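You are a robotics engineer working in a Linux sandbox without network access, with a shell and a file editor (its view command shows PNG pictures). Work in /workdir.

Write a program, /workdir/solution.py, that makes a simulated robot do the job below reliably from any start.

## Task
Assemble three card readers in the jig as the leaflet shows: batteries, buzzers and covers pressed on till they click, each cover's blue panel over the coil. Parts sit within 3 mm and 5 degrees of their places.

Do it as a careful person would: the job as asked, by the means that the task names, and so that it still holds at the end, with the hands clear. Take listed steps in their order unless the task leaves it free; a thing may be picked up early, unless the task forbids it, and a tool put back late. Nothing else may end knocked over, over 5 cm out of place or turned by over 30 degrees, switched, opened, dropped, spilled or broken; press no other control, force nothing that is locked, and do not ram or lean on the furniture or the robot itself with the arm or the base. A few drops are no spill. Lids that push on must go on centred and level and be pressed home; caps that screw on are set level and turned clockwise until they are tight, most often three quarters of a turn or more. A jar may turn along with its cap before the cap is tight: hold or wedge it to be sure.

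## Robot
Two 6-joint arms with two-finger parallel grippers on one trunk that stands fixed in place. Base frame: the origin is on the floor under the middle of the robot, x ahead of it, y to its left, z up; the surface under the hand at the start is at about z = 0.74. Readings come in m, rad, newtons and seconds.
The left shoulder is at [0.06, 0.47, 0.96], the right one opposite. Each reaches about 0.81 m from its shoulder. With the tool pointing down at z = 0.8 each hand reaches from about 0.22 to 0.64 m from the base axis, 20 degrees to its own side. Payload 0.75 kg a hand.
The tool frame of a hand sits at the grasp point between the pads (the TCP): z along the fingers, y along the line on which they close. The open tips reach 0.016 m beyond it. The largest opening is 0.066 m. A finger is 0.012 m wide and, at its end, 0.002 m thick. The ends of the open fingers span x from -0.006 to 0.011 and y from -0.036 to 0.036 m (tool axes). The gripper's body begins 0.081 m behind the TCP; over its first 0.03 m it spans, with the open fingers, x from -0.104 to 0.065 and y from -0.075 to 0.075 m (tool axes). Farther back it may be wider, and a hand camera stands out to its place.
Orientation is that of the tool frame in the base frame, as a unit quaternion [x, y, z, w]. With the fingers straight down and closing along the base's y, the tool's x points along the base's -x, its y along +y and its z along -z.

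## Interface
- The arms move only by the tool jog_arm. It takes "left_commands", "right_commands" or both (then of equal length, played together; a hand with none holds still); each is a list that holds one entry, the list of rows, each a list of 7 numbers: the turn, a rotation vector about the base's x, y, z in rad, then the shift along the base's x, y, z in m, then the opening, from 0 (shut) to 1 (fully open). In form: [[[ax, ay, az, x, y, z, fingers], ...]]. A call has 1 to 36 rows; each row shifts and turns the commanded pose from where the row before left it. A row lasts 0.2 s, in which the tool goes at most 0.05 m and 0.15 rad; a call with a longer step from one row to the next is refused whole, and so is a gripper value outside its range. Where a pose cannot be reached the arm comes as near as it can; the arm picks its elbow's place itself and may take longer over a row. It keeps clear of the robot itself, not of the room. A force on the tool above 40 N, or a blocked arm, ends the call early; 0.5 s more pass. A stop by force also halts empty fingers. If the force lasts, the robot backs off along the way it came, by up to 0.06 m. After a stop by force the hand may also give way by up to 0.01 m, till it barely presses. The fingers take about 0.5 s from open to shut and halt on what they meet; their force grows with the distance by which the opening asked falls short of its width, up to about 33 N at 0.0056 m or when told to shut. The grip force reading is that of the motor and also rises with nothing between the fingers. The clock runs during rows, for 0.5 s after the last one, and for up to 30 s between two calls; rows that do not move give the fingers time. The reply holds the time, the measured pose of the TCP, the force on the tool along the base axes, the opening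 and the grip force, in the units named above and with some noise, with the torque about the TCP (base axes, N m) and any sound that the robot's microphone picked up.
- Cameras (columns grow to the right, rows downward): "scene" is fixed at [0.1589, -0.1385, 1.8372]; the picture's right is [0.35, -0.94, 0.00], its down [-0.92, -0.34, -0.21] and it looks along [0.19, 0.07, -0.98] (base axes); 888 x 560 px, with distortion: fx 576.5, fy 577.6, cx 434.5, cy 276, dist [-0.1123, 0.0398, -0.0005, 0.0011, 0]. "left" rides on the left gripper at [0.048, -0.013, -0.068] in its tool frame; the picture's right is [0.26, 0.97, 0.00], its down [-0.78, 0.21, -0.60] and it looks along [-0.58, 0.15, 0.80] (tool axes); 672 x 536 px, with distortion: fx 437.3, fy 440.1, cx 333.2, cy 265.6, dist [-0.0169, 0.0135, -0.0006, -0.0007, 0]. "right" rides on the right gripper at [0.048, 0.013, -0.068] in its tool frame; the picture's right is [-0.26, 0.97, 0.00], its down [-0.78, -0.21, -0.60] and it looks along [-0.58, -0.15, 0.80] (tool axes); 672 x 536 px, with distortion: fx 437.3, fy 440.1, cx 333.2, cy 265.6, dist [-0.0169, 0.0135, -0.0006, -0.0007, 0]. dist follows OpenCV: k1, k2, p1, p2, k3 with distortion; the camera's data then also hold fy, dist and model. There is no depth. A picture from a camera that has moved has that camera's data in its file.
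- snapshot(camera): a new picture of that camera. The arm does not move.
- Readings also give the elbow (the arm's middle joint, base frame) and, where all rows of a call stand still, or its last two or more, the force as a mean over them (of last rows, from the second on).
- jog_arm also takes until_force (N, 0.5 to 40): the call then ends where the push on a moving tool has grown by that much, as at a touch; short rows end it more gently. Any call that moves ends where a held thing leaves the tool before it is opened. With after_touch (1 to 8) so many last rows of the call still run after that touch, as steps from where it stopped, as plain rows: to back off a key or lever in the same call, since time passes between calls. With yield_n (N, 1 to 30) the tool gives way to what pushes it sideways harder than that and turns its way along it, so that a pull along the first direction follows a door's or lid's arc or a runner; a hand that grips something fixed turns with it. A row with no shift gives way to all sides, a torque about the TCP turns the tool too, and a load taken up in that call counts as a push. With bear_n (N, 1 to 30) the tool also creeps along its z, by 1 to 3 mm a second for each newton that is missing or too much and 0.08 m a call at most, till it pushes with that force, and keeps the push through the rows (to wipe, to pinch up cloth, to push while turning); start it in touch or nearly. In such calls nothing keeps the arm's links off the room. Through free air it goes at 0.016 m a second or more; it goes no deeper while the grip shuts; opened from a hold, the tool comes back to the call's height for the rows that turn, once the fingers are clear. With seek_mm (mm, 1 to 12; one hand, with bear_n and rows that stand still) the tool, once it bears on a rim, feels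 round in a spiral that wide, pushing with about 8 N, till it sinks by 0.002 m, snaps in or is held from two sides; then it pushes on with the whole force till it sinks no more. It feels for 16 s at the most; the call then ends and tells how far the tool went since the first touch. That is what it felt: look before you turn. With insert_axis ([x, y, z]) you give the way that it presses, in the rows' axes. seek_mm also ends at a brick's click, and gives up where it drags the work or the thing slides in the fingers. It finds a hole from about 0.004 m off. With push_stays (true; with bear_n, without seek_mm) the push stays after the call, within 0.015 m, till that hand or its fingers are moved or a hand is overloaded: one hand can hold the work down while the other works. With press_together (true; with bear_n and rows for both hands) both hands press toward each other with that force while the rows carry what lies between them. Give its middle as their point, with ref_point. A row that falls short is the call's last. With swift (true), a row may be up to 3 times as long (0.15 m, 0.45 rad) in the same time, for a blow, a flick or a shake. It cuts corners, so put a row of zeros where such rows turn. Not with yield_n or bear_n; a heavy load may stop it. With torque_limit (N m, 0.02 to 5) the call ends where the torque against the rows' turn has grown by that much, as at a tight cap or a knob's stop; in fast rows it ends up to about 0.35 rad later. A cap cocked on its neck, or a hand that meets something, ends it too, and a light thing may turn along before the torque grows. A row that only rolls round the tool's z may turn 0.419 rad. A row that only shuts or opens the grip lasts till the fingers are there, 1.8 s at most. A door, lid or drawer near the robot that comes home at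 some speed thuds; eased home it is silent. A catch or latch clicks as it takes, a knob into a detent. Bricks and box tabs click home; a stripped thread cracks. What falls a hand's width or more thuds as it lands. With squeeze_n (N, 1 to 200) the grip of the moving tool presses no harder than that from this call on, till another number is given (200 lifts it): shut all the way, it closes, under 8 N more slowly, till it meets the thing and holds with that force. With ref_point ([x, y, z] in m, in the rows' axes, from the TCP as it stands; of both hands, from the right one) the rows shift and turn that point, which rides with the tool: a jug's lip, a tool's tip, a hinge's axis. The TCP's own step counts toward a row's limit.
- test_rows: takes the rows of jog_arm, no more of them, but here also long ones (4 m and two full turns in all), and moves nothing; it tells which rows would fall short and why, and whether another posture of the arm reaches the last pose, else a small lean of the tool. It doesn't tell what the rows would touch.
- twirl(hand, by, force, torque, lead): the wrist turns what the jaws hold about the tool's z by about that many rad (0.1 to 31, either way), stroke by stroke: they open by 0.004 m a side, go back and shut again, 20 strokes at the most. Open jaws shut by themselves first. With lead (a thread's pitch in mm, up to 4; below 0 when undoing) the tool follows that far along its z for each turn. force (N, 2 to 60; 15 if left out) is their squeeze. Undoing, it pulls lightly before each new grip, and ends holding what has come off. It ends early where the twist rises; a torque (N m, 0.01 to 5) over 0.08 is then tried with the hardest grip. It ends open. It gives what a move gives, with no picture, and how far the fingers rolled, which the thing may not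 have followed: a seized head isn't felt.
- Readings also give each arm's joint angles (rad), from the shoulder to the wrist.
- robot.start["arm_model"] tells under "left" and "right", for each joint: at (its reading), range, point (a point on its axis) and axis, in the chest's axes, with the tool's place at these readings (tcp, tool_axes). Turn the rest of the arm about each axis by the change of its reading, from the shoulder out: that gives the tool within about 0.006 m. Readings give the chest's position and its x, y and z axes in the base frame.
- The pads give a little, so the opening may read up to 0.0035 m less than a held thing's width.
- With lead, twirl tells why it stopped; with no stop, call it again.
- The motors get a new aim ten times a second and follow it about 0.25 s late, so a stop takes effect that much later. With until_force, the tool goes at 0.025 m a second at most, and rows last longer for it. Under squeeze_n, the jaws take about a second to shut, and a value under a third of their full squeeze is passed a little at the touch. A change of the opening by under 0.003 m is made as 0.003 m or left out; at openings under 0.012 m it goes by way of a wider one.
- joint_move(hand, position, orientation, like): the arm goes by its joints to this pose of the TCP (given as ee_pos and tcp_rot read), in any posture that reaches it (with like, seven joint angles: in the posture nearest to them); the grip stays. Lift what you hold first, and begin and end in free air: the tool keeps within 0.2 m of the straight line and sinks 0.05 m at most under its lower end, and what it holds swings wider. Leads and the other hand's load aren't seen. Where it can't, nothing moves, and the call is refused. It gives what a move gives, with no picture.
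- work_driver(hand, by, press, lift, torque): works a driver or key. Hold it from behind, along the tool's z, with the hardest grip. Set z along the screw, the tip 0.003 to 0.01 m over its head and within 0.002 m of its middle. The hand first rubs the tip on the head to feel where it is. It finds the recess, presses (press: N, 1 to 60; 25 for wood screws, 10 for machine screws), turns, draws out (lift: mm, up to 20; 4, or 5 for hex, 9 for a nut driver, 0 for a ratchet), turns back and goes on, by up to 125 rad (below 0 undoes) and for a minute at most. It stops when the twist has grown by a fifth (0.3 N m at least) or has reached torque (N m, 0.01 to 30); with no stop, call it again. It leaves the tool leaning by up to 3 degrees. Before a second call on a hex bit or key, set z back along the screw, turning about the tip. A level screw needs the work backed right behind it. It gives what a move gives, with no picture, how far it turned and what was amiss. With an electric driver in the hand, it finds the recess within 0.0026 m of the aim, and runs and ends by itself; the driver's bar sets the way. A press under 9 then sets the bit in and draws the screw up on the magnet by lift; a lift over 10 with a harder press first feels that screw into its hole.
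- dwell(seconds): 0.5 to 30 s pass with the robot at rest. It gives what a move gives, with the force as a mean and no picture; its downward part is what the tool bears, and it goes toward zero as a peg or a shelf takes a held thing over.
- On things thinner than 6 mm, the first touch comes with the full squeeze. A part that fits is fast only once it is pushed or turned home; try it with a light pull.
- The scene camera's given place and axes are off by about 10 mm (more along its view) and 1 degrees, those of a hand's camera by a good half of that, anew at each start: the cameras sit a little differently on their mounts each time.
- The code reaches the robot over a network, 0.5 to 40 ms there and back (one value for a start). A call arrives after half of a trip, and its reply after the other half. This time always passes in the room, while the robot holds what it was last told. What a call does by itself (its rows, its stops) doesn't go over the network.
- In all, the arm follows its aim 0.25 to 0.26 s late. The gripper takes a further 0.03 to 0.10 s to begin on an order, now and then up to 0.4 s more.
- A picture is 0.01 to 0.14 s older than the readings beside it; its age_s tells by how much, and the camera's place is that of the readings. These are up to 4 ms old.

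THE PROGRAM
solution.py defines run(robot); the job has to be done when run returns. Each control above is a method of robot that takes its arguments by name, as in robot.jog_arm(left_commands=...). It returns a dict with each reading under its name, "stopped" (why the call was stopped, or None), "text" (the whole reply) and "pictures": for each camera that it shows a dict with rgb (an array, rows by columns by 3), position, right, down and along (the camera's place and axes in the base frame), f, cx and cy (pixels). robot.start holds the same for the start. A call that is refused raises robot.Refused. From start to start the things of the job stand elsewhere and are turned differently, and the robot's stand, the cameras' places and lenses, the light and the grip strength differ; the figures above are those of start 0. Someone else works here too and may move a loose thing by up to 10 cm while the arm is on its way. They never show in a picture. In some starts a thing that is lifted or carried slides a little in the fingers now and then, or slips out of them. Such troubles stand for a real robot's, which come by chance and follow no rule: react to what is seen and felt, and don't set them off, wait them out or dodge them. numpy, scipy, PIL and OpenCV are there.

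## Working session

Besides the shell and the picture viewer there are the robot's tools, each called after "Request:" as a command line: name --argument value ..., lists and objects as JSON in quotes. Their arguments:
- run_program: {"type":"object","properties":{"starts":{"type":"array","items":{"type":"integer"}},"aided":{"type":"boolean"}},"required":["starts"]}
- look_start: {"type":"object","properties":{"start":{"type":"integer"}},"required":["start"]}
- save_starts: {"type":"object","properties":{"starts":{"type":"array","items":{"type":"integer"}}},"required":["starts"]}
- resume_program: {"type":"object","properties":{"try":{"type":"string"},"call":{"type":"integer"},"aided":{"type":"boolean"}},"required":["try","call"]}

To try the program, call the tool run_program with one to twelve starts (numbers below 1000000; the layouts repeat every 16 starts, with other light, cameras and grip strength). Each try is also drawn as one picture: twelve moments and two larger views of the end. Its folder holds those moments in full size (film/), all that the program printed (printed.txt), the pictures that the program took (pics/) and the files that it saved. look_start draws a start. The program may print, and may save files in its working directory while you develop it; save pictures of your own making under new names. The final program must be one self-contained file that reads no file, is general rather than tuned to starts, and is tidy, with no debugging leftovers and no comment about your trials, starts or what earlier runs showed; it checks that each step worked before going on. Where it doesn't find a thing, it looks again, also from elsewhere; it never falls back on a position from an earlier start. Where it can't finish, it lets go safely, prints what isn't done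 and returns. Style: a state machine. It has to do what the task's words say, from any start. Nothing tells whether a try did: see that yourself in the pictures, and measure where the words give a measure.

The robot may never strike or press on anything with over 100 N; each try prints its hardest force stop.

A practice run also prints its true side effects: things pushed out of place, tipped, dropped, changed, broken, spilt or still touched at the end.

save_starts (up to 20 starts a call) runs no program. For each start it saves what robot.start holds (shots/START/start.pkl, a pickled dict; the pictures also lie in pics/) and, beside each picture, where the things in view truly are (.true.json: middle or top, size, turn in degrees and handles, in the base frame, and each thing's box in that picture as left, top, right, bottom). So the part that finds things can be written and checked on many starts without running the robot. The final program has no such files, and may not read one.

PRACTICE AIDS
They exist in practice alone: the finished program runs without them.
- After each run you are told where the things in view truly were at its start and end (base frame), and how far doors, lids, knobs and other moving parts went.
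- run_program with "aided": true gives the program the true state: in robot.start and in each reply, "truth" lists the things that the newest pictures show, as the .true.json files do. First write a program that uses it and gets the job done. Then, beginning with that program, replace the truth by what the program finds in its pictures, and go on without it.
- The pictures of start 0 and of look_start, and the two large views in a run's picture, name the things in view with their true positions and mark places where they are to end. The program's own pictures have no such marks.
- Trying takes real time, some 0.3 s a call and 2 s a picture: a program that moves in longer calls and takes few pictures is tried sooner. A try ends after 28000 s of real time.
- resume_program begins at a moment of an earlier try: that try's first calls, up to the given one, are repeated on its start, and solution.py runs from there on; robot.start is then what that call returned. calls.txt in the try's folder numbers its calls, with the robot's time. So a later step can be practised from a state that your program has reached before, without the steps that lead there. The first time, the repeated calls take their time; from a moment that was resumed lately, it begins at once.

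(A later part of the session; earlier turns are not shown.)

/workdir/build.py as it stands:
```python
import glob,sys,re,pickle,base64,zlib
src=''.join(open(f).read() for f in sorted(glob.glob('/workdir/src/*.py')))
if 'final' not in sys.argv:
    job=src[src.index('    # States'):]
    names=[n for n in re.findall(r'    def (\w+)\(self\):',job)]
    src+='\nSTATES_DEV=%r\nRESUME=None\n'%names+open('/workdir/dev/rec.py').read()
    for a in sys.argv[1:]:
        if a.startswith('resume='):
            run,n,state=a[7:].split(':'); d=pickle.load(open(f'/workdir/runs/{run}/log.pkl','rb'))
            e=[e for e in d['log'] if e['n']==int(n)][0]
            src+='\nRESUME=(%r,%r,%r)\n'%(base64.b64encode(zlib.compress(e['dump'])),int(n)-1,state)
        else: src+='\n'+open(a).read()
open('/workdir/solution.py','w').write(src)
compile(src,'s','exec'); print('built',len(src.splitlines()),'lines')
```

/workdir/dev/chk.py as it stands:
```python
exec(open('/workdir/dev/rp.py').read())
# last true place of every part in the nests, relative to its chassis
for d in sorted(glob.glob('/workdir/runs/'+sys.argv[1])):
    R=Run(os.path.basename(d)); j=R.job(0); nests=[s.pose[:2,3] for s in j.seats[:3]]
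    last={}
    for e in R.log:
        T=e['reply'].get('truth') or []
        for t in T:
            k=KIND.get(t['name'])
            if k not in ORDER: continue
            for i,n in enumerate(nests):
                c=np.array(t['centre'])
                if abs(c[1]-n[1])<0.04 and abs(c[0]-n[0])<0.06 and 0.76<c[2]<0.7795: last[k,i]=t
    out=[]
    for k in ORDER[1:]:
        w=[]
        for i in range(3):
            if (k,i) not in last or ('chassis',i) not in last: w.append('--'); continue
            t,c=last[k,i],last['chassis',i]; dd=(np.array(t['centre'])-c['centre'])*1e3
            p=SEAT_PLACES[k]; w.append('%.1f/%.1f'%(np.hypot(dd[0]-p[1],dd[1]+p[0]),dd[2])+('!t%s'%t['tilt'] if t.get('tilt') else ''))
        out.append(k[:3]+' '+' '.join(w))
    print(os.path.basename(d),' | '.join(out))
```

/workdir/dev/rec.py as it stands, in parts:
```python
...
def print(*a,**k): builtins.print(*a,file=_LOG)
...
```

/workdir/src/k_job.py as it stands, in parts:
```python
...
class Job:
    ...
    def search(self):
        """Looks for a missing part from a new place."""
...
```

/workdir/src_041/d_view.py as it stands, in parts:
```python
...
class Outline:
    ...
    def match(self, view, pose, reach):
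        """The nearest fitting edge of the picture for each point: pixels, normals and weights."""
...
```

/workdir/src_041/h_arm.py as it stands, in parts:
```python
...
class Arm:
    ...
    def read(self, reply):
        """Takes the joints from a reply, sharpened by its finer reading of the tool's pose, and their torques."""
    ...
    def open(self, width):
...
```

Request:
run_program --starts '[245,244,232]' --aided true

```text
start 245: the program ran to its end; ended at 315 s after 226 calls; force stops 0; side effects: none; picture: runs/042_start245/film.png
truly, at the start (base frame, m): reader chassis middle [0.29, 0.105, 0.749], turned -2.0 degrees; reader board middle [0.362, 0.231, 0.756], turned -98.0 degrees; reader chassis middle [0.396, 0.386, 0.749], turned 109.0 degrees; reader board middle [0.363, 0.15, 0.756], turned -88.0 degrees; reader chassis middle [0.535, 0.257, 0.749], turned -128.0 degrees; reader board middle [0.363, 0.072, 0.756], turned -86.0 degrees; battery pack middle [0.296, -0.105, 0.747], turned 92.0 degrees; buzzer middle [0.585, -0.302, 0.747], turned -30.0 degrees; reader cover middle [0.507, -0.288, 0.75], turned -29.0 degrees; battery pack middle [0.331, -0.182, 0.747], turned -68.0 degrees; buzzer middle [0.487, -0.519, 0.747], turned -47.0 degrees; reader cover middle [0.424, -0.4, 0.75], turned -92.0 degrees; battery pack middle [0.467, 0.101, 0.747], turned -139.0 degrees; buzzer middle [0.402, -0.115, 0.747], turned -145.0 degrees; reader cover middle [0.612, -0.465, 0.75], turned -80.0 degrees; leaflet middle [0.687, -0.097, 0.887], turned -90.0 degrees
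truly, at the end (base frame, m): reader chassis middle [0.29, 0.105, 0.749], turned -2.0 degrees; reader board middle [0.362, 0.231, 0.756], turned -98.0 degrees; reader chassis middle [0.507, -0.001, 0.766], turned -90.0 degrees; reader board middle [0.363, 0.15, 0.756], turned -88.0 degrees; reader chassis middle [0.53, 0.405, 0.749], turned 151.0 degrees; reader board middle [0.363, 0.072, 0.756], turned -86.0 degrees; battery pack middle [0.296, -0.105, 0.747], turned 92.0 degrees; buzzer middle [0.585, -0.302, 0.747], turned -30.0 degrees; reader cover middle [0.507, -0.001, 0.777], turned -90.0 degrees; battery pack middle [0.331, -0.182, 0.747], turned -68.0 degrees; buzzer middle [0.487, -0.519, 0.747], turned -47.0 degrees; reader cover middle [0.424, -0.4, 0.75], turned -92.0 degrees; battery pack middle [0.467, 0.101, 0.747], turned -139.0 degrees; buzzer middle [0.402, -0.115, 0.747], turned -145.0 degrees; reader cover middle [0.612, -0.465, 0.75], turned -80.0 degrees
FLIP chassis 3
FLIP cover 3
All three card readers are assembled.
END t=315 calls=226 cpu=43

start 244: the program ran to its end; ended at 436 s after 324 calls; force stops 0; side effects: none; picture: runs/042_start244/film.png
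truly, at the start (base frame, m): reader chassis middle [0.692, 0.456, 0.749], turned 142.0 degrees; reader board middle [0.413, 0.278, 0.756], turned -93.0 degrees; reader chassis middle [0.638, 0.239, 0.749], turned -126.0 degrees; reader board middle [0.413, 0.2, 0.756], turned -88.0 degrees; reader chassis middle [0.474, 0.398, 0.749], turned -9.0 degrees; reader board middle [0.413, 0.123, 0.756], turned -89.0 degrees; battery pack middle [0.487, -0.341, 0.747], turned -8.0 degrees; buzzer middle [0.514, -0.473, 0.747], turned 136.0 degrees; reader cover middle [0.428, -0.529, 0.75], turned 134.0 degrees; battery pack middle [0.436, 0.042, 0.747], turned -156.0 degrees; buzzer middle [0.453, -0.431, 0.747], turned 52.0 degrees; reader cover middle [0.604, -0.421, 0.75], turned 5.0 degrees; battery pack middle [0.333, 0.162, 0.747], turned 160.0 degrees; buzzer middle [0.332, -0.037, 0.747], turned 162.0 degrees; reader cover middle [0.481, -0.258, 0.75], turned 94.0 degrees; leaflet middle [0.722, -0.071, 0.887], turned -88.0 degrees
truly, at the end (base frame, m): reader chassis middle [0.421, -0.344, 0.749], turned 74.0 degrees; reader board middle [0.413, 0.278, 0.756], turned -93.0 degrees; reader chassis middle [0.638, 0.239, 0.749], turned -126.0 degrees; reader board middle [0.413, 0.2, 0.756], turned -88.0 degrees; reader chassis middle [0.557, 0.051, 0.766], turned -90.0 degrees; reader board middle [0.413, 0.123, 0.756], turned -89.0 degrees; battery pack middle [0.495, -0.342, 0.747], turned -22.0 degrees; buzzer middle [0.514, -0.473, 0.747], turned 136.0 degrees; reader cover middle [0.428, -0.529, 0.75], turned 134.0 degrees; battery pack middle [0.436, 0.042, 0.747], turned -156.0 degrees; buzzer middle [0.453, -0.431, 0.747], turned 52.0 degrees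; reader cover middle [0.604, -0.421, 0.75], turned 5.0 degrees; battery pack middle [0.333, 0.162, 0.747], turned 160.0 degrees; buzzer middle [0.332, -0.037, 0.747], turned 162.0 degrees; reader cover middle [0.557, 0.051, 0.777], turned -90.0 degrees; untested board middle [0.356, -0.846, 0.777], turned -90.0 degrees
FLIP chassis 3
set_down: the chassis has turned in the fingers
FLIP cover 3
All three card readers are assembled.
END t=436 calls=324 cpu=61

start 232: the program ran to its end; ended at 384 s after 300 calls; force stops 0; side effects: none; picture: runs/042_start232/film.png
truly, at the start (base frame, m): reader chassis middle [0.432, 0.275, 0.749], turned 78.0 degrees; reader board middle [0.313, 0.383, 0.756], turned -92.0 degrees; reader chassis middle [0.472, 0.372, 0.749], turned -85.0 degrees; reader board middle [0.313, 0.3, 0.756], turned -88.0 degrees; reader chassis middle [0.6, 0.511, 0.749], turned -149.0 degrees; reader board middle [0.311, 0.219, 0.756], turned -90.0 degrees; battery pack middle [0.245, 0.147, 0.747], turned 95.0 degrees; buzzer middle [0.523, -0.384, 0.747], turned 10.0 degrees; reader cover middle [0.559, -0.248, 0.75], turned -60.0 degrees; battery pack middle [0.401, -0.153, 0.747], turned 6.0 degrees; buzzer middle [0.316, -0.101, 0.747], turned -136.0 degrees; reader cover middle [0.328, -0.195, 0.75], turned 168.0 degrees; battery pack middle [0.249, -0.013, 0.747], turned 146.0 degrees; buzzer middle [0.593, -0.373, 0.747], turned -29.0 degrees; reader cover middle [0.319, -0.334, 0.75], turned 85.0 degrees; leaflet middle [0.613, 0.06, 0.887], turned -89.0 degrees
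truly, at the end (base frame, m): reader chassis middle [0.467, -0.314, 0.749], turned 42.0 degrees; reader board middle [0.313, 0.383, 0.756], turned -92.0 degrees; reader chassis middle [0.459, 0.149, 0.766], turned -90.0 degrees; reader board middle [0.313, 0.3, 0.756], turned -88.0 degrees; reader chassis middle [0.6, 0.511, 0.749], turned -149.0 degrees; reader board middle [0.311, 0.219, 0.756], turned -90.0 degrees; battery pack middle [0.245, 0.147, 0.747], turned 95.0 degrees; buzzer middle [0.523, -0.384, 0.747], turned 10.0 degrees; reader cover middle [0.459, 0.149, 0.777], turned -90.0 degrees; reader cover middle [0.295, -0.169, 0.75], turned -14.0 degrees; battery pack middle [0.249, -0.013, 0.747], turned 146.0 degrees; buzzer middle [0.593, -0.373, 0.747], turned -29.0 degrees; reader cover middle [0.319, -0.334, 0.75], turned 85.0 degrees; untested board middle [0.256, -0.746, 0.777], turned -90.0 degrees; untested board middle [0.36, -0.746, 0.777], turned -90.0 degrees; untested board middle [0.256, -0.82, 0.777], turned -90.0 degrees
FLIP chassis 3
set_down: the chassis has turned in the fingers
FLIP cover 3
All three card readers are assembled.
END t=384 calls=300 cpu=64
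```

```bash
cd /workdir; python3 build.py; cat dev/tal.sh
```

```text
built 2685 lines
#!/bin/bash
for d in /workdir/runs/$1_*; do s=$(grep -o "snap" $d/log.txt | wc -l); p=$(grep -o "pop" $d/log.txt | wc -l); echo $(basename $d) snaps $s pops $p thuds $(grep -c thud $d/log.txt) aside $(grep -c PUT_ASIDE $d/log.txt) press $(grep -c '] PRESS' $d/log.txt) search $(grep -c '] SEARCH' $d/log.txt) trouble $(grep -c -E '^[a-z_]+: ' $d/log.txt); done
```

Request:
run_program --starts '[247,248,249,250,251,252,253,254,255,256,257,258]' --aided true

```text
start 247: the program ran to its end; ended at 1003 s after 890 calls; force stops 0; side effects: none; picture: runs/043_start247/film.png
truly, at the start (base frame, m): reader chassis middle [0.512, 0.063, 0.749], turned 76.0 degrees; reader board middle [0.36, 0.18, 0.756], turned -90.0 degrees; reader chassis middle [0.493, 0.196, 0.749], turned -167.0 degrees; reader board middle [0.363, 0.1, 0.756], turned -88.0 degrees; reader chassis middle [0.612, 0.252, 0.749], turned 39.0 degrees; reader board middle [0.363, 0.022, 0.756], turned -86.0 degrees; battery pack middle [0.337, -0.133, 0.747], turned 150.0 degrees; buzzer middle [0.385, -0.131, 0.747], turned 159.0 degrees; reader cover middle [0.433, -0.347, 0.75], turned -121.0 degrees; battery pack middle [0.329, -0.065, 0.747], turned -107.0 degrees; buzzer middle [0.489, -0.446, 0.747], turned -66.0 degrees; reader cover middle [0.374, -0.564, 0.75], turned -89.0 degrees; battery pack middle [0.636, -0.398, 0.747], turned 71.0 degrees; buzzer middle [0.325, -0.288, 0.747], turned -74.0 degrees; reader cover middle [0.499, -0.561, 0.75], turned 180.0 degrees; leaflet middle [0.672, -0.104, 0.887], turned -87.0 degrees
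truly, at the end (base frame, m): reader chassis middle [0.508, -0.05, 0.766], turned -90.0 degrees; reader board middle [0.529, -0.05, 0.774], turned -90.0 degrees; reader chassis middle [0.509, -0.139, 0.766], turned -90.0 degrees; reader chassis middle [0.509, -0.229, 0.766], turned -90.0 degrees; battery pack middle [0.479, -0.217, 0.774], turned 90.0 degrees; buzzer middle [0.477, -0.152, 0.773], turned 141.0 degrees; reader cover middle [0.509, -0.139, 0.777], turned -90.0 degrees; battery pack middle [0.479, -0.127, 0.774], turned -90.0 degrees; reader cover middle [0.508, -0.05, 0.777], turned -90.0 degrees; reader cover middle [0.509, -0.229, 0.777], turned -90.0 degrees
All three card readers are assembled.
END t=1003 calls=890 cpu=106

start 248: the program ran to its end; ended at 1111 s after 991 calls; force stops 0; side effects: none; picture: runs/043_start248/film.png
truly, at the start (base frame, m): reader chassis middle [0.432, 0.275, 0.749], turned 78.0 degrees; reader board middle [0.313, 0.383, 0.756], turned -92.0 degrees; reader chassis middle [0.472, 0.372, 0.749], turned -85.0 degrees; reader board middle [0.313, 0.3, 0.756], turned -88.0 degrees; reader chassis middle [0.6, 0.511, 0.749], turned -149.0 degrees; reader board middle [0.311, 0.219, 0.756], turned -90.0 degrees; battery pack middle [0.245, 0.147, 0.747], turned 95.0 degrees; buzzer middle [0.523, -0.384, 0.747], turned 10.0 degrees; reader cover middle [0.559, -0.248, 0.75], turned -60.0 degrees; battery pack middle [0.401, -0.153, 0.747], turned 6.0 degrees; buzzer middle [0.316, -0.101, 0.747], turned -136.0 degrees; reader cover middle [0.328, -0.195, 0.75], turned 168.0 degrees; battery pack middle [0.249, -0.013, 0.747], turned 146.0 degrees; buzzer middle [0.593, -0.373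, 0.747], turned -29.0 degrees; reader cover middle [0.319, -0.334, 0.75], turned 85.0 degrees; leaflet middle [0.613, 0.06, 0.887], turned -89.0 degrees
truly, at the end (base frame, m): reader chassis middle [0.458, 0.15, 0.766], turned -90.0 degrees; reader chassis middle [0.457, 0.059, 0.766], turned -90.0 degrees; reader chassis middle [0.458, -0.03, 0.766], turned -90.0 degrees; reader cover middle [0.458, 0.15, 0.777], turned -90.0 degrees; reader cover middle [0.457, 0.059, 0.777], turned -90.0 degrees; reader cover middle [0.458, -0.03, 0.777], turned -90.0 degrees; untested board middle [0.256, -0.746, 0.777], turned -90.0 degrees; untested board middle [0.36, -0.746, 0.777], turned -90.0 degrees; untested board middle [0.256, -0.82, 0.777], turned -90.0 degrees; untested board middle [0.36, -0.82, 0.777], turned -90.0 degrees; small board tray middle [0.308, -0.82, 0.772], turned -90.0 degrees
inspect: the buzzer of reader 1 does not show in its place
All three card readers are assembled.
END t=1111 calls=991 cpu=96

start 249: the program ran to its end; ended at 1043 s after 911 calls; force stops 0; side effects: none; picture: runs/043_start249/film.png
truly, at the start (base frame, m): reader chassis middle [0.486, 0.198, 0.749], turned 152.0 degrees; reader board middle [0.363, 0.278, 0.756], turned -93.0 degrees; reader chassis middle [0.275, 0.236, 0.749], turned -179.0 degrees; reader board middle [0.361, 0.2, 0.756], turned -93.0 degrees; reader chassis middle [0.651, 0.432, 0.749], turned -159.0 degrees; reader board middle [0.363, 0.122, 0.756], turned -86.0 degrees; battery pack middle [0.352, -0.03, 0.747], turned -58.0 degrees; buzzer middle [0.299, -0.144, 0.747], turned 69.0 degrees; reader cover middle [0.391, -0.186, 0.75], turned -122.0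 degrees; battery pack middle [0.359, -0.348, 0.747], turned -16.0 degrees; buzzer middle [0.29, -0.345, 0.747], turned 83.0 degrees; reader cover middle [0.54, -0.346, 0.75], turned -117.0 degrees; battery pack middle [0.302, 0.025, 0.747], turned -9.0 degrees; buzzer middle [0.487, -0.216, 0.747], turned 50.0 degrees; reader cover middle [0.501, -0.516, 0.75], turned 132.0 degrees; leaflet middle [0.675, -0.003, 0.887], turned -89.0 degrees
truly, at the end (base frame, m): reader chassis middle [0.507, 0.051, 0.766], turned -90.0 degrees; reader chassis middle [0.508, -0.13, 0.766], turned -90.0 degrees; reader chassis middle [0.507, -0.04, 0.766], turned -90.0 degrees; reader cover middle [0.508, -0.13, 0.777], turned -90.0 degrees; reader cover middle [0.507, 0.051, 0.777], turned -90.0 degrees; reader cover middle [0.507, -0.04, 0.777], turned -90.0 degrees
All three card readers are assembled.
END t=1044 calls=911 cpu=96

start 250: the program ran to its end; ended at 1015 s after 897 calls; force stops 0; side effects: none; picture: runs/043_start250/film.png
truly, at the start (base frame, m): reader chassis middle [0.433, 0.235, 0.749], turned 80.0 degrees; reader board middle [0.313, 0.326, 0.756], turned -93.0 degrees; reader chassis middle [0.571, 0.305, 0.749], turned -94.0 degrees; reader board middle [0.313, 0.25, 0.756], turned -88.0 degrees; reader chassis middle [0.515, 0.422, 0.749], turned -44.0 degrees; reader board middle [0.313, 0.172, 0.756], turned -86.0 degrees; battery pack middle [0.358, -0.19, 0.747], turned 128.0 degrees; buzzer middle [0.497, -0.17, 0.747], turned -103.0 degrees; reader cover middle [0.362, -0.342, 0.75], turned 134.0 degrees; battery pack middle [0.318, -0.006, 0.747], turned 43.0 degrees; buzzer middle [0.231, -0.056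, 0.747], turned -126.0 degrees; reader cover middle [0.534, -0.273, 0.75], turned 47.0 degrees; battery pack middle [0.304, 0.082, 0.747], turned 18.0 degrees; buzzer middle [0.257, -0.303, 0.747], turned -28.0 degrees; reader cover middle [0.439, -0.455, 0.75], turned -100.0 degrees; leaflet middle [0.627, 0.028, 0.887], turned -93.0 degrees
truly, at the end (base frame, m): reader chassis middle [0.458, 0.1, 0.766], turned -90.0 degrees; reader chassis middle [0.459, -0.079, 0.766], turned -90.0 degrees; reader chassis middle [0.458, 0.01, 0.766], turned -90.0 degrees; reader cover middle [0.458, 0.01, 0.777], turned -90.0 degrees; reader cover middle [0.458, 0.1, 0.777], turned -90.0 degrees; reader cover middle [0.459, -0.079, 0.777], turned -90.0 degrees; untested board middle [0.36, -0.796, 0.777], turned -90.0 degrees
All three card readers are assembled.
END t=1015 calls=897 cpu=92

start 251: the program ran to its end; ended at 1137 s after 988 calls; force stops 0; side effects: none; picture: runs/043_start251/film.png
truly, at the start (base frame, m): reader chassis middle [0.466, 0.288, 0.749], turned 17.0 degrees; reader board middle [0.413, 0.18, 0.756], turned -97.0 degrees; reader chassis middle [0.637, 0.138, 0.749], turned -105.0 degrees; reader board middle [0.413, 0.1, 0.756], turned -88.0 degrees; reader chassis middle [0.332, 0.205, 0.749], turned 6.0 degrees; reader board middle [0.413, 0.022, 0.756], turned -86.0 degrees; battery pack middle [0.526, 0.097, 0.747], turned 91.0 degrees; buzzer middle [0.452, -0.149, 0.747], turned -117.0 degrees; reader cover middle [0.383, -0.365, 0.75], turned 155.0 degrees; battery pack middle [0.346, -0.101, 0.747], turned 94.0 degrees; buzzer middle [0.537, -0.339, 0.747], turned 36.0 degrees; reader cover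 middle [0.396, -0.546, 0.75], turned -176.0 degrees; battery pack middle [0.482, 0.045, 0.747], turned 34.0 degrees; buzzer middle [0.534, -0.566, 0.747], turned -38.0 degrees; reader cover middle [0.501, -0.427, 0.75], turned 16.0 degrees; leaflet middle [0.732, -0.14, 0.887], turned -90.0 degrees
truly, at the end (base frame, m): reader chassis middle [0.559, -0.23, 0.766], turned -90.0 degrees; reader chassis middle [0.557, -0.051, 0.766], turned -90.0 degrees; reader chassis middle [0.557, -0.14, 0.766], turned -90.0 degrees; reader board middle [0.579, -0.14, 0.774], turned -90.0 degrees; battery pack middle [0.527, -0.128, 0.774], turned 89.0 degrees; reader cover middle [0.557, -0.14, 0.777], turned -90.0 degrees; reader cover middle [0.557, -0.051, 0.777], turned -90.0 degrees; battery pack middle [0.527, -0.038, 0.774], turned -91.0 degrees; reader cover middle [0.559, -0.23, 0.777], turned -90.0 degrees
All three card readers are assembled.
END t=1137 calls=988 cpu=123

start 252: the program ran to its end; ended at 1015 s after 908 calls; force stops 0; side effects: none; picture: runs/043_start252/film.png
truly, at the start (base frame, m): reader chassis middle [0.465, 0.137, 0.749], turned 43.0 degrees; reader board middle [0.313, 0.228, 0.756], turned -93.0 degrees; reader chassis middle [0.54, 0.307, 0.749], turned 64.0 degrees; reader board middle [0.313, 0.15, 0.756], turned -88.0 degrees; reader chassis middle [0.376, 0.33, 0.749], turned -56.0 degrees; reader board middle [0.313, 0.072, 0.756], turned -86.0 degrees; battery pack middle [0.349, -0.029, 0.747], turned 157.0 degrees; buzzer middle [0.41, -0.304, 0.747], turned -168.0 degrees; reader cover middle [0.439, -0.565, 0.75], turned -96.0 degrees; battery pack middle [0.248, -0.005, 0.747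], turned -172.0 degrees; buzzer middle [0.34, -0.079, 0.747], turned -11.0 degrees; reader cover middle [0.328, -0.446, 0.75], turned -70.0 degrees; battery pack middle [0.332, -0.154, 0.747], turned 169.0 degrees; buzzer middle [0.493, -0.305, 0.747], turned -164.0 degrees; reader cover middle [0.605, -0.489, 0.75], turned 98.0 degrees; leaflet middle [0.632, -0.09, 0.887], turned -90.0 degrees
truly, at the end (base frame, m): reader chassis middle [0.459, -0.089, 0.766], turned -90.0 degrees; reader board middle [0.481, -0.179, 0.774], turned -90.0 degrees; reader chassis middle [0.459, -0.179, 0.766], turned -90.0 degrees; reader chassis middle [0.458, -0.001, 0.766], turned -90.0 degrees; battery pack middle [0.429, -0.077, 0.774], turned 90.0 degrees; buzzer middle [0.427, -0.192, 0.773], turned -112.0 degrees; reader cover middle [0.459, -0.089, 0.777], turned -90.0 degrees; buzzer middle [0.427, -0.102, 0.773], turned -42.0 degrees; reader cover middle [0.459, -0.179, 0.777], turned -90.0 degrees; battery pack middle [0.429, -0.167, 0.774], turned -90.0 degrees; reader cover middle [0.458, -0.001, 0.777], turned -90.0 degrees
All three card readers are assembled.
END t=1015 calls=908 cpu=94

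start 253: the program ran to its end; ended at 1026 s after 879 calls; force stops 0; side effects: none; picture: runs/043_start253/film.png
truly, at the start (base frame, m): reader chassis middle [0.531, 0.189, 0.749], turned -125.0 degrees; reader board middle [0.363, 0.278, 0.756], turned -93.0 degrees; reader chassis middle [0.447, 0.386, 0.749], turned 69.0 degrees; reader board middle [0.363, 0.2, 0.756], turned -88.0 degrees; reader chassis middle [0.62, 0.383, 0.749], turned 126.0 degrees; reader board middle [0.363, 0.122, 0.756], turned -86.0 degrees; battery pack middle [0.402, -0.046, 0.747], turned 23.0 degrees; buzzer middle [0.493, -0.236, 0.747], turned 78.0 degrees; reader cover middle [0.66, -0.372, 0.75], turned 4.0 degrees; battery pack middle [0.451, -0.351, 0.747], turned -137.0 degrees; buzzer middle [0.533, -0.392, 0.747], turned -105.0 degrees; reader cover middle [0.312, -0.326, 0.75], turned -174.0 degrees; battery pack middle [0.29, 0.041, 0.747], turned -107.0 degrees; buzzer middle [0.38, 0.014, 0.747], turned -170.0 degrees; reader cover middle [0.331, -0.46, 0.75], turned 99.0 degrees; leaflet middle [0.688, 0.041, 0.887], turned -90.0 degrees
truly, at the end (base frame, m): reader chassis middle [0.507, -0.04, 0.766], turned -90.0 degrees; reader chassis middle [0.507, 0.05, 0.766], turned -90.0 degrees; reader chassis middle [0.509, -0.129, 0.766], turned -90.0 degrees; reader cover middle [0.507, 0.05, 0.777], turned -90.0 degrees; reader cover middle [0.507, -0.04, 0.777], turned -90.0 degrees; reader cover middle [0.509, -0.129, 0.777], turned -90.0 degrees; untested board middle [0.306, -0.846, 0.777], turned -90.0 degrees; untested board middle [0.41, -0.846, 0.777], turned -90.0 degrees
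All three card readers are assembled.
END t=1026 calls=879 cpu=92

start 254: the program ran to its end; ended at 1009 s after 875 calls; force stops 0; side effects: none; picture: runs/043_start254/film.png
truly, at the start (base frame, m): reader chassis middle [0.537, 0.119, 0.749], turned -80.0 degrees; reader board middle [0.413, 0.228, 0.756], turned -93.0 degrees; reader chassis middle [0.555, 0.223, 0.749], turned -115.0 degrees; reader board middle [0.413, 0.15, 0.756], turned -88.0 degrees; reader chassis middle [0.536, 0.383, 0.749], turned 37.0 degrees; reader board middle [0.415, 0.071, 0.756], turned -89.0 degrees; battery pack middle [0.448, -0.211, 0.747], turned -89.0 degrees; buzzer middle [0.338, -0.044, 0.747], turned -162.0 degrees; reader cover middle [0.581, -0.294, 0.75], turned -77.0 degrees; battery pack middle [0.362, -0.113, 0.747], turned 86.0 degrees; buzzer middle [0.343, -0.303, 0.747], turned 6.0 degrees; reader cover middle [0.713, -0.346, 0.75], turned -163.0 degrees; battery pack middle [0.458, -0.052, 0.747], turned 47.0 degrees; buzzer middle [0.409, -0.251, 0.747], turned -144.0 degrees; reader cover middle [0.5, -0.52, 0.75], turned 18.0 degrees; leaflet middle [0.729, -0.058, 0.887], turned -91.0 degrees
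truly, at the end (base frame, m): reader chassis middle [0.557, -0.001, 0.766], turned -90.0 degrees; reader board middle [0.58, -0.001, 0.774], turned -90.0 degrees; reader chassis middle [0.557, -0.18, 0.766], turned -90.0 degrees; reader chassis middle [0.558, -0.09, 0.766], turned -90.0 degrees; reader board middle [0.579, -0.09, 0.774], turned -90.0 degrees; reader cover middle [0.558, -0.09, 0.777], turned -90.0 degrees; battery pack middle [0.528, -0.077, 0.774], turned 89.0 degrees; reader cover middle [0.557, -0.001, 0.777], turned -90.0 degrees; battery pack middle [0.527, 0.012, 0.774], turned 91.0 degrees; reader cover middle [0.557, -0.18, 0.777], turned -90.0 degrees
All three card readers are assembled.
END t=1009 calls=875 cpu=93

start 255: the program ran to its end; ended at 1131 s after 965 calls; force stops 0; side effects: none; picture: runs/043_start255/film.png
truly, at the start (base frame, m): reader chassis middle [0.514, 0.18, 0.749], turned 104.0 degrees; reader board middle [0.36, 0.277, 0.756], turned -93.0 degrees; reader chassis middle [0.519, 0.274, 0.749], turned -96.0 degrees; reader board middle [0.363, 0.2, 0.756], turned -88.0 degrees; reader chassis middle [0.543, 0.414, 0.749], turned 21.0 degrees; reader board middle [0.363, 0.122, 0.756], turned -86.0 degrees; battery pack middle [0.375, -0.17, 0.747], turned 162.0 degrees; buzzer middle [0.348, 0.004, 0.747], turned 120.0 degrees; reader cover middle [0.342, -0.254, 0.75], turned -119.0 degrees; battery pack middle [0.287, 0.153, 0.747], turned -76.0 degrees; buzzer middle [0.348, -0.108, 0.747], turned -73.0 degrees; reader cover middle [0.626, -0.353, 0.75], turned -48.0 degrees; battery pack middle [0.293, 0.009, 0.747], turned -143.0 degrees; buzzer middle [0.405, -0.075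, 0.747], turned -105.0 degrees; reader cover middle [0.431, -0.393, 0.75], turned 43.0 degrees; leaflet middle [0.673, -0.041, 0.887], turned -88.0 degrees
truly, at the end (base frame, m): reader chassis middle [0.509, -0.129, 0.766], turned -90.0 degrees; reader chassis middle [0.507, -0.041, 0.766], turned -90.0 degrees; reader chassis middle [0.509, 0.05, 0.766], turned -90.0 degrees; reader cover middle [0.509, 0.05, 0.777], turned -90.0 degrees; reader cover middle [0.507, -0.041, 0.777], turned -90.0 degrees; reader cover middle [0.509, -0.129, 0.777], turned -90.0 degrees
All three card readers are assembled.
END t=1131 calls=965 cpu=103

start 256: the program ran to its end; ended at 963 s after 827 calls; force stops 0; side effects: none; picture: runs/043_start256/film.png
truly, at the start (base frame, m): reader chassis middle [0.518, 0.172, 0.749], turned -83.0 degrees; reader board middle [0.363, 0.278, 0.756], turned -93.0 degrees; reader chassis middle [0.552, 0.274, 0.749], turned -108.0 degrees; reader board middle [0.363, 0.2, 0.756], turned -88.0 degrees; reader chassis middle [0.467, 0.373, 0.749], turned 82.0 degrees; reader board middle [0.363, 0.122, 0.756], turned -86.0 degrees; battery pack middle [0.336, -0.122, 0.747], turned -59.0 degrees; buzzer middle [0.326, -0.181, 0.747], turned 144.0 degrees; reader cover middle [0.477, -0.244, 0.75], turned -94.0 degrees; battery pack middle [0.342, -0.309, 0.747], turned -17.0 degrees; buzzer middle [0.327, -0.075, 0.747], turned -95.0 degrees; reader cover middle [0.472, -0.375, 0.75], turned -76.0 degrees; battery pack middle [0.379, -0.014, 0.747], turned -133.0 degrees; buzzer middle [0.385, -0.43, 0.747], turned -81.0 degrees; reader cover middle [0.613, -0.454, 0.75], turned -86.0 degrees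; leaflet middle [0.669, -0.013, 0.887], turned -94.0 degrees
truly, at the end (base frame, m): reader chassis middle [0.508, 0.051, 0.766], turned -90.0 degrees; reader chassis middle [0.508, -0.129, 0.766], turned -90.0 degrees; reader chassis middle [0.508, -0.04, 0.766], turned -90.0 degrees; reader cover middle [0.508, -0.129, 0.777], turned -90.0 degrees; reader cover middle [0.508, 0.051, 0.777], turned -90.0 degrees; reader cover middle [0.508, -0.04, 0.777], turned -90.0 degrees; untested board middle [0.306, -0.846, 0.777], turned -90.0 degrees; untested board middle [0.41, -0.846, 0.777], turned -90.0 degrees
All three card readers are assembled.
END t=963 calls=827 cpu=91

start 257: the program ran to its end; ended at 917 s after 851 calls; force stops 0; side effects: none; picture: runs/043_start257/film.png
truly, at the start (base frame, m): reader chassis middle [0.518, 0.267, 0.749], turned -90.0 degrees; reader board middle [0.363, 0.378, 0.756], turned -93.0 degrees; reader chassis middle [0.483, 0.368, 0.749], turned -95.0 degrees; reader board middle [0.363, 0.3, 0.756], turned -88.0 degrees; reader chassis middle [0.559, 0.546, 0.749], turned 1.0 degrees; reader board middle [0.366, 0.223, 0.756], turned -85.0 degrees; battery pack middle [0.267, 0.079, 0.747], turned 162.0 degrees; buzzer middle [0.318, 0.044, 0.747], turned 108.0 degrees; reader cover middle [0.509, -0.177, 0.75], turned -76.0 degrees; battery pack middle [0.375, 0.12, 0.747], turned 39.0 degrees; buzzer middle [0.579, -0.346, 0.747], turned -68.0 degrees; reader cover middle [0.327, -0.109, 0.75], turned 72.0 degrees; battery pack middle [0.585, -0.266, 0.747], turned 100.0 degrees; buzzer middle [0.427, -0.296, 0.747], turned -155.0 degrees; reader cover middle [0.387, -0.392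, 0.75], turned 35.0 degrees; leaflet middle [0.685, 0.058, 0.887], turned -89.0 degrees
truly, at the end (base frame, m): reader chassis middle [0.508, -0.03, 0.766], turned -90.0 degrees; reader chassis middle [0.509, 0.149, 0.766], turned -90.0 degrees; reader chassis middle [0.507, 0.061, 0.766], turned -90.0 degrees; reader cover middle [0.507, 0.061, 0.777], turned -90.0 degrees; reader cover middle [0.508, -0.03, 0.777], turned -90.0 degrees; reader cover middle [0.509, 0.149, 0.777], turned -90.0 degrees; untested board middle [0.306, -0.746, 0.777], turned -90.0 degrees; untested board middle [0.41, -0.746, 0.777], turned -90.0 degrees; untested board middle [0.306, -0.82, 0.777], turned -90.0 degrees; small board tray middle [0.358, -0.82, 0.772], turned -90.0 degrees; untested board middle [0.41, -0.82, 0.777], turned -90.0 degrees
All three card readers are assembled.
END t=917 calls=851 cpu=84

start 258: the program ran to its end; ended at 1071 s after 978 calls; force stops 0; side effects: none; picture: runs/043_start258/film.png
truly, at the start (base frame, m): reader chassis middle [0.479, 0.257, 0.749], turned -82.0 degrees; reader board middle [0.363, 0.378, 0.756], turned -93.0 degrees; reader chassis middle [0.53, 0.361, 0.749], turned -104.0 degrees; reader board middle [0.363, 0.3, 0.756], turned -88.0 degrees; reader chassis middle [0.593, 0.496, 0.749], turned 100.0 degrees; reader board middle [0.364, 0.227, 0.756], turned -88.0 degrees; battery pack middle [0.304, 0.063, 0.747], turned 132.0 degrees; buzzer middle [0.29, -0.078, 0.747], turned -84.0 degrees; reader cover middle [0.496, -0.207, 0.75], turned 140.0 degrees; battery pack middle [0.295, 0.157, 0.747], turned 91.0 degrees; buzzer middle [0.336, -0.053, 0.747], turned 164.0 degrees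; reader cover middle [0.416, -0.368, 0.75], turned -179.0 degrees; battery pack middle [0.401, 0.056, 0.747], turned 0.0 degrees; buzzer middle [0.334, -0.107, 0.747], turned 157.0 degrees; reader cover middle [0.34, -0.207, 0.75], turned 166.0 degrees; leaflet middle [0.682, 0.06, 0.887], turned -90.0 degrees
truly, at the end (base frame, m): reader chassis middle [0.508, 0.15, 0.766], turned -90.0 degrees; reader chassis middle [0.507, 0.061, 0.766], turned -90.0 degrees; reader chassis middle [0.507, -0.03, 0.766], turned -90.0 degrees; reader cover middle [0.508, 0.15, 0.777], turned -90.0 degrees; reader cover middle [0.507, 0.061, 0.777], turned -90.0 degrees; reader cover middle [0.507, -0.03, 0.777], turned -90.0 degrees; untested board middle [0.306, -0.746, 0.777], turned -90.0 degrees; untested board middle [0.41, -0.746, 0.777], turned -90.0 degrees; small board tray middle [0.358, -0.82, 0.772], turned -90.0 degrees; untested board middle [0.41, -0.82, 0.777], turned -90.0 degrees
All three card readers are assembled.
END t=1071 calls=978 cpu=98
```

```bash
cd /workdir; dev/tal.sh 043; python3 dev/chk.py '043*'; grep -n -B14 -A14 "does not show in its place" runs/043_start248/log.txt | cut -c1-220
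```

```text
043_start247 snaps 9 pops 0 thuds 0 aside 0 press 3 search 0 trouble 0
043_start248 snaps 9 pops 0 thuds 0 aside 0 press 3 search 1 trouble 1
043_start249 snaps 9 pops 0 thuds 0 aside 0 press 3 search 0 trouble 0
043_start250 snaps 9 pops 0 thuds 0 aside 0 press 3 search 0 trouble 0
043_start251 snaps 9 pops 0 thuds 0 aside 0 press 3 search 1 trouble 0
043_start252 snaps 9 pops 0 thuds 0 aside 0 press 4 search 0 trouble 0
043_start253 snaps 9 pops 0 thuds 0 aside 0 press 3 search 0 trouble 0
043_start254 snaps 9 pops 0 thuds 0 aside 0 press 3 search 0 trouble 0
043_start255 snaps 9 pops 0 thuds 0 aside 0 press 3 search 1 trouble 0
043_start256 snaps 9 pops 0 thuds 0 aside 0 press 3 search 1 trouble 0
043_start257 snaps 9 pops 0 thuds 0 aside 0 press 3 search 0 trouble 0
043_start258 snaps 9 pops 0 thuds 0 aside 0 press 4 search 1 trouble 0
043_start247 boa 1.0/8.0 0.0/8.0 0.0/8.0 | bat 0.5/8.0 0.5/8.0 0.5/8.0 | buz 0.5/7.0 0.5/7.0 0.5/7.0 | cov 0.0/11.0 0.0/11.0 0.0/11.0
043_start248 boa 1.0/8.0 1.0/8.0 0.0/8.0 | bat 0.5/8.0 0.5/8.0 0.5/8.0 | buz 0.5/7.0 0.5/7.0 0.5/7.0 | cov 0.0/11.0 0.0/11.0 0.0/11.0
043_start249 boa 1.0/8.0 0.0/8.0 1.4/8.0 | bat 0.5/8.0 0.5/8.0 0.5/8.0 | buz 0.5/7.0 0.5/7.0 0.5/7.0 | cov 0.0/11.0 0.0/11.0 0.0/11.0
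043_start250 boa 1.4/8.0 1.0/8.0 0.0/8.0 | bat 0.5/8.0 0.5/8.0 0.5/8.0 | buz 0.5/7.0 0.5/7.0 0.5/7.0 | cov 0.0/11.0 0.0/11.0 0.0/11.0
043_start251 boa 1.4/8.0 0.0/8.0 1.0/8.0 | bat 0.5/8.0 0.5/8.0 0.5/8.0 | buz 0.5/7.0 0.5/7.0 0.5/7.0 | cov 0.0/11.0 0.0/11.0 0.0/11.0
043_start252 boa 1.0/8.0 1.0/8.0 0.0/8.0 | bat 0.5/8.0 0.5/8.0 0.5/8.0 | buz 0.5/7.0 0.5/7.0 0.5/7.0 | cov 0.0/11.0 0.0/11.0 0.0/11.0
043_start253 boa 1.0/8.0 0.0/8.0 0.0/8.0 | bat 0.5/8.0 0.5/8.0 0.5/8.0 | buz 0.5/7.0 0.5/7.0 0.5/7.0 | cov 0.0/11.0 0.0/11.0 0.0/11.0
043_start254 boa 1.0/8.0 1.0/8.0 0.0/8.0 | bat 0.5/8.0 0.5/8.0 0.5/8.0 | buz 0.5/7.0 1.1/7.0 0.5/7.0 | cov 0.0/11.0 0.0/11.0 0.0/11.0
043_start255 boa 0.0/8.0 0.0/8.0 0.0/8.0 | bat 1.0/8.0 0.5/8.0 0.5/8.0 | buz 2.0/7.0 1.2/7.0 0.5/7.0 | cov 0.0/11.0 0.0/11.0 0.0/11.0
043_start256 boa 1.0/8.0 0.0/8.0 1.0/8.0 | bat 1.0/8.0 0.5/8.0 0.5/8.0 | buz 0.5/7.0 0.5/7.0 0.5/7.0 | cov 0.0/11.0 0.0/11.0 0.0/11.0
043_start257 boa 0.0/8.0 0.0/8.0 1.0/8.0 | bat 0.5/8.0 0.5/8.0 0.5/8.0 | buz 0.5/7.0 0.5/7.0 0.5/7.0 | cov 0.0/11.0 0.0/11.0 0.0/11.0
043_start258 boa 0.0/8.0 0.0/8.0 0.0/8.0 | bat 0.5/8.0 0.5/8.0 0.5/8.0 | buz 0.5/7.0 0.5/7.0 0.5/7.0 | cov 0.0/11.0 0.0/11.0 0.0/11.0
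394-    look #623 r: jig q0.78 s1, chas q0.50 s1, boar q0.66 s0, batt q0.94 s2
395-    lower 4 h-1.3 [-1.0  0.2  1.3  0.3  0.4  0.1]
396-    lower 19 h4.1 [-3.6 -7.4 -4.1 -1.0  1.2  0.4]
397-    lean 7 [-6.3  3.0  2.6] [ 0.1 -3.5 12.1] b10 [0.0 0.0]
398-    lean 11 [-6.1  2.5  2.5] [ 4.6 11.6 13.9] b12 [-0.7  0.4]
399-    lean 14 [-5.7  1.7  2.0] [ 0.5  1.7 20.4] b18 [-1.4  1.0]
400-    lean 17 [-5.6  1.5  2.0] [ 0.3  1.3 22.4] b20 [-2.5  2.1]
401-    lean 0 [-5.2  1.5  2.4] [3.2 6.2 0.1] b-2 [0.0 0.0]
402-    line [-0.6  0.7  1.1  0.3  0.0  0.2]
403-[#653 729s cpu61] INSPECT 
404-    unseen #654 buzz(420,140)
405-    unseen #656 buzz(420,140)
406-    unseen #658 buzz(420,140)
407-    forget buzz(420,140)
408:inspect: the buzzer of reader 1 does not show in its place
409-[#659 734s cpu62] RECOVER 
410-    look #661 r: jig q0.86 s0, chas q0.53 s1, chas q0.56 s1, boar q0.91 s2, boar q0.79 s1, batt q0.86 s1, batt q0.93 s1, buzz q0.72 s0
411-[#661 734s cpu66] SEARCH 
412-    look #663 r: leaf q1.00 s0, jig q0.77 s3, chas q0.61 s1, chas q0.65 s1, chas q0.61 s0, boar q0.86 s0, boar q0.83 s1, boar q0.75 s0, batt q0.85 s1, batt q0.89 s1, batt q0.93 s0, buzz q0.82 s0, buzz q0.65 s0, cove 
413-    new buzz(417,136) buzz q0.68 s1 z34 t90 FALLEN
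414-[#663 744s cpu69] VISIT 
415-    forget buzz(417,136)
416-    look #666 l: jig q0.86 s1, chas q0.63 s1, chas q0.65 s1, boar q0.88 s1, boar q0.77 s1, batt q0.92 s1, batt q0.64 s1
417-    new buzz(423,146) buzz q0.48 s0 z30 t2 FALLEN
418-    offset [ 3.0  5.6  3.6  1.4 -0.2 -5.2]
419-[#666 754s cpu72] APPROACH left buzz(423,146) pitch 0 -> nest 0 cost 0.0
420-    look #668 l: jig q0.79 s2, chas q0.66 s1, boar q0.83 s1, batt q0.88 s0, buzz q0.39 s1
421-[#668 761s cpu73] GRIP 
422-    line [ 2.4 -0.3 -1.0  0.1 -0.2 -0.0]
```

```bash
cd /workdir && sed -n 370,450p runs/043_start248/log.txt | cut -c1-200; cat dev/chk.py
```

```text
[#578 657s cpu57] APPROACH right buzz(521,-381) pitch -40 -> nest 0 cost 1.4
    look #580 r: buzz q0.89 s0
[#580 662s cpu57] GRIP 
    line [ 0.6 -1.5  0.8 -0.3  0.0  0.2]
    lower 2 h-0.2 [-0.3  0.2  0.2 -0.1  0.0  0.3]
    line [ 0.0  0.7 -1.3  0.1  0.0  0.0]
    lower 3 h-0.5 [-0.2 -0.1  0.5  0.1  0.0  0.4]
    lower 4 h-0.9 [-0.6 -0.4  0.9  0.1  0.0  0.3]
    open 0.0 -> 14.2
    line [ 2.1  0.5 -1.5 -0.1  0.0  0.1]
    held #598 q0.87 n64 s0 [ 0.2 -0.3 -0.5  0.2  0.1 -0.0]
    look #598 r: buzz q0.87 s0
[#598 677s cpu58] BRING 
[#599 682s cpu58] INSERT 
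    look #600 r: jig q0.73 s3, chas q0.53 s3, boar q0.75 s0, boar q0.60 s2, batt q0.96 s3
    line [0.7 1.7 3.5 0.4 0.1 0.1]
    lower 1 h-2.7 [ 1.3  2.0  2.7  0.6 -0.0  0.0]
    look #605 r: jig q0.77 s1, chas q0.55 s4, boar q0.63 s0, batt q0.96 s6
    line [-0.4 -1.1 -4.4 -0.4  0.5  0.0]
    lower 4 h-2.4 [-0.2 -0.1  2.4  0.2  0.2  0.0]
    lower 7 h4.6 [-2.4 -3.3 -4.6 -0.1  0.4  0.1]
    look #620 r: jig q0.81 s1, chas q0.50 s2, boar q0.63 s1, batt q0.88 s3
    line [ 0.7  2.0  4.3  0.5 -0.2  0.1]
    look #622 r: jig q0.79 s1, chas q0.49 s2, boar q0.68 s1, batt q0.93 s2
    look #623 r: jig q0.78 s1, chas q0.50 s1, boar q0.66 s0, batt q0.94 s2
    lower 4 h-1.3 [-1.0  0.2  1.3  0.3  0.4  0.1]
    lower 19 h4.1 [-3.6 -7.4 -4.1 -1.0  1.2  0.4]
    lean 7 [-6.3  3.0  2.6] [ 0.1 -3.5 12.1] b10 [0.0 0.0]
    lean 11 [-6.1  2.5  2.5] [ 4.6 11.6 13.9] b12 [-0.7  0.4]
    lean 14 [-5.7  1.7  2.0] [ 0.5  1.7 20.4] b18 [-1.4  1.0]
    lean 17 [-5.6  1.5  2.0] [ 0.3  1.3 22.4] b20 [-2.5  2.1]
    lean 0 [-5.2  1.5  2.4] [3.2 6.2 0.1] b-2 [0.0 0.0]
    line [-0.6  0.7  1.1  0.3  0.0  0.2]
[#653 729s cpu61] INSPECT 
    unseen #654 buzz(420,140)
    unseen #656 buzz(420,140)
    unseen #658 buzz(420,140)
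    forget buzz(420,140)
inspect: the buzzer of reader 1 does not show in its place
[#659 734s cpu62] RECOVER 
    look #661 r: jig q0.86 s0, chas q0.53 s1, chas q0.56 s1, boar q0.91 s2, boar q0.79 s1, batt q0.86 s1, batt q0.93 s1, buzz q0.72 s0
[#661 734s cpu66] SEARCH 
    look #663 r: leaf q1.00 s0, jig q0.77 s3, chas q0.61 s1, chas q0.65 s1, chas q0.61 s0, boar q0.86 s0, boar q0.83 s1, boar q0.75 s0, batt q0.85 s1, batt q0.89 s1, batt q0.93 s0, buzz q0.82 s0, buzz
    new buzz(417,136) buzz q0.68 s1 z34 t90 FALLEN
[#663 744s cpu69] VISIT 
    forget buzz(417,136)
    look #666 l: jig q0.86 s1, chas q0.63 s1, chas q0.65 s1, boar q0.88 s1, boar q0.77 s1, batt q0.92 s1, batt q0.64 s1
    new buzz(423,146) buzz q0.48 s0 z30 t2 FALLEN
    offset [ 3.0  5.6  3.6  1.4 -0.2 -5.2]
[#666 754s cpu72] APPROACH left buzz(423,146) pitch 0 -> nest 0 cost 0.0
    look #668 l: jig q0.79 s2, chas q0.66 s1, boar q0.83 s1, batt q0.88 s0, buzz q0.39 s1
[#668 761s cpu73] GRIP 
    line [ 2.4 -0.3 -1.0  0.1 -0.2 -0.0]
    lower 2 h0.7 [ 1.2 -1.5 -0.7  0.0 -0.3 -0.2]
    line [ 2.4 -0.8 -1.0  0.1 -0.1 -0.2]
    lower 1 h-0.7 [ 2.3 -1.2  0.7 -0.1 -0.4 -0.1]
    line [ 0.5 -0.2  2.8 -0.3 -0.5 -0.1]
    lower 1 h-0.5 [ 0.4 -0.4  0.5 -0.5 -0.6 -0.2]
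    lower 4 h-0.0 [-1.0 -0.1  0.0 -0.5 -0.6 -0.2]
    open 0.0 -> 14.5
    line [-2.7  0.9 -2.1 -0.1 -0.1  0.1]
    held #687 q0.76 n76 s1 [-0.1 -0.5 -0.2 -1.5 -0.5 -0.0]
    look #687 l: buzz q0.76 s1, jig q0.69 s1, chas q0.76 s1, boar q0.88 s1
[#687 779s cpu74] BRING 
[#688 781s cpu74] INSERT 
    look #689 l: jig q0.74 s4, chas q0.78 s0, boar q0.84 s1
    line [ 2.2 -1.5 -0.7 -0.1 -0.3 -0.1]
    lower 1 h0.6 [ 2.5 -1.6 -0.6 -0.2 -0.4 -0.1]
    line [-0.4  1.1 -1.1 -0.2 -0.3 -0.3]
    lower 3 h-0.4 [-0.5 -0.2  0.4 -0.4 -0.6 -0.2]
    look #699 l: jig q0.91 s6, chas q0.72 s1, boar q0.69 s0, batt q0.94 s2
    line [ 1.1 -0.1  0.0 -0.2 -0.3 -0.2]
    lower 2 h-0.8 [ 0.8 -0.2  0.8 -0.2 -0.4  0.1]
    lower 6 h1.5 [ 0.1 -0.6 -1.6 -0.1 -0.2  0.0]
    lean 7 [-0.7 -0.4 -0.3] [-0.5  1.8  9.6] b8 [0.0 0.0]
    #711 None ['heard: snap']
    lean 11 [-1.0  0.0 -1.2] [-0.7  2.2 13.2] b11 [0.1 0.2]
    lean 0 [-0.9 -0.1 -1.0] [ 9.0 -8.6 -2.6] b-6 [0.0 0.0]
    line [-1.1  0.1 -1.2 -0.1 -0.1 -0.0]
[#714 805s cpu75] INSPECT 
    look #715 l: chas q0.70 s2, buzz q0.80 s1, jig q0.77 s1, boar q0.84 s1, batt q0.96 s0
exec(open('/workdir/dev/rp.py').read())
# last true place of every part in the nests, relative to its chassis
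for d in sorted(glob.glob('/workdir/runs/'+sys.argv[1])):
    R=Run(os.path.basename(d)); j=R.job(0); nests=[s.pose[:2,3] for s in j.seats[:3]]
    last={}
    for e in R.log:
        T=e['reply'].get('truth') or []
        for t in T:
            k=KIND.get(t['name'])
            if k not in ORDER: continue
            for i,n in enumerate(nests):
                c=np.array(t['centre'])
                if abs(c[1]-n[1])<0.04 and abs(c[0]-n[0])<0.06 and 0.76<c[2]<0.7795: last[k,i]=t
    out=[]
    for k in ORDER[1:]:
        w=[]
        for i in range(3):
            if (k,i) not in last or ('chassis',i) not in last: w.append('--'); continue
            t,c=last[k,i],last['chassis',i]; dd=(np.array(t['centre'])-c['centre'])*1e3
            p=SEAT_PLACES[k]; w.append('%.1f/%.1f'%(np.hypot(dd[0]-p[1],dd[1]+p[0]),dd[2])+('!t%s'%t['tilt'] if t.get('tilt') else ''))
        out.append(k[:3]+' '+' '.join(w))
    print(os.path.basename(d),' | '.join(out))
```

```bash
cd /workdir && cat > dev/ins.py <<'E'
import glob,re,sys,numpy as np
rows=[]
for d in sorted(sum((glob.glob(f'/workdir/runs/{r}_*') for r in sys.argv[1:]),[])):
    L=open(d+'/log.txt').read().splitlines(); kind=None; state=None; last=None
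    for i,l in enumerate(L):
        m=re.match(r'\[#(\d+) .*\] (\w+) ?(.*)',l)
        if m:
            if state=='INSERT' and last and m.group(2)=='INSPECT':
                snap=any('snap' in x for x in L[last[0]:i]); rows.append((d[-12:],n,kind,last[1],last[2],last[3],snap,pitch))
            state=m.group(2); n=m.group(1); last=None
            if state=='APPROACH': kind=re.search(r'(\w+)\(',l).group(1); pitch=re.search(r'pitch (-?\d+)',l).group(1)
        m=re.match(r'\s+lower (\d+) h(\S+) \[(.*)\]',l)
        if m and state=='INSERT':
            e=np.array(m.group(3).split(),float); last=(i,int(m.group(1)),float(m.group(2)),np.hypot(*e[:2]))
for k in ('chas','boar','batt','buzz','cove'):
    r=[x for x in rows if x[2]==k]; s=np.array([x[5] for x in r]); print(k,len(r),np.round(np.percentile(s,[50,90,97,100]),1))
    for x in r:
        if x[5]>2.3: print('   ',x[0],x[1],'steps',x[3],'h',x[4],'side %.1f'%x[5],x[6],'pitch',x[7])
E
python3 dev/ins.py 034 035 036 038 039 043
```

```text
chas 177 [0.7 1.1 1.6 2.4]
    036_start203 256 steps 7 h 4.2 side 2.4 False pitch -30
    039_start233 45 steps 7 h 4.2 side 2.3 False pitch -15
boar 175 [0.8 1.4 1.7 2.7]
    039_start237 427 steps 9 h 2.5 side 2.7 False pitch -20
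batt 144 [0.8 1.4 1.9 2.2]
buzz 143 [0.9 1.7 2.2 8.2]
    035_start186 610 steps 10 h 1.1 side 2.3 True pitch -10
    036_start202 587 steps 8 h 2.5 side 2.4 True pitch 15
    036_start203 715 steps 7 h 1.7 side 2.3 True pitch 0
    043_start248 599 steps 19 h 4.1 side 8.2 False pitch -40
cove 141 [1.  1.7 2.3 2.5]
    035_start187 1038 steps 13 h 2.5 side 2.4 False pitch -30
    036_start203 945 steps 10 h 2.2 side 2.5 False pitch -30
    038_start225 660 steps 9 h 2.4 side 2.4 False pitch -20
    038_start228 804 steps 9 h 2.4 side 2.5 False pitch -35
```

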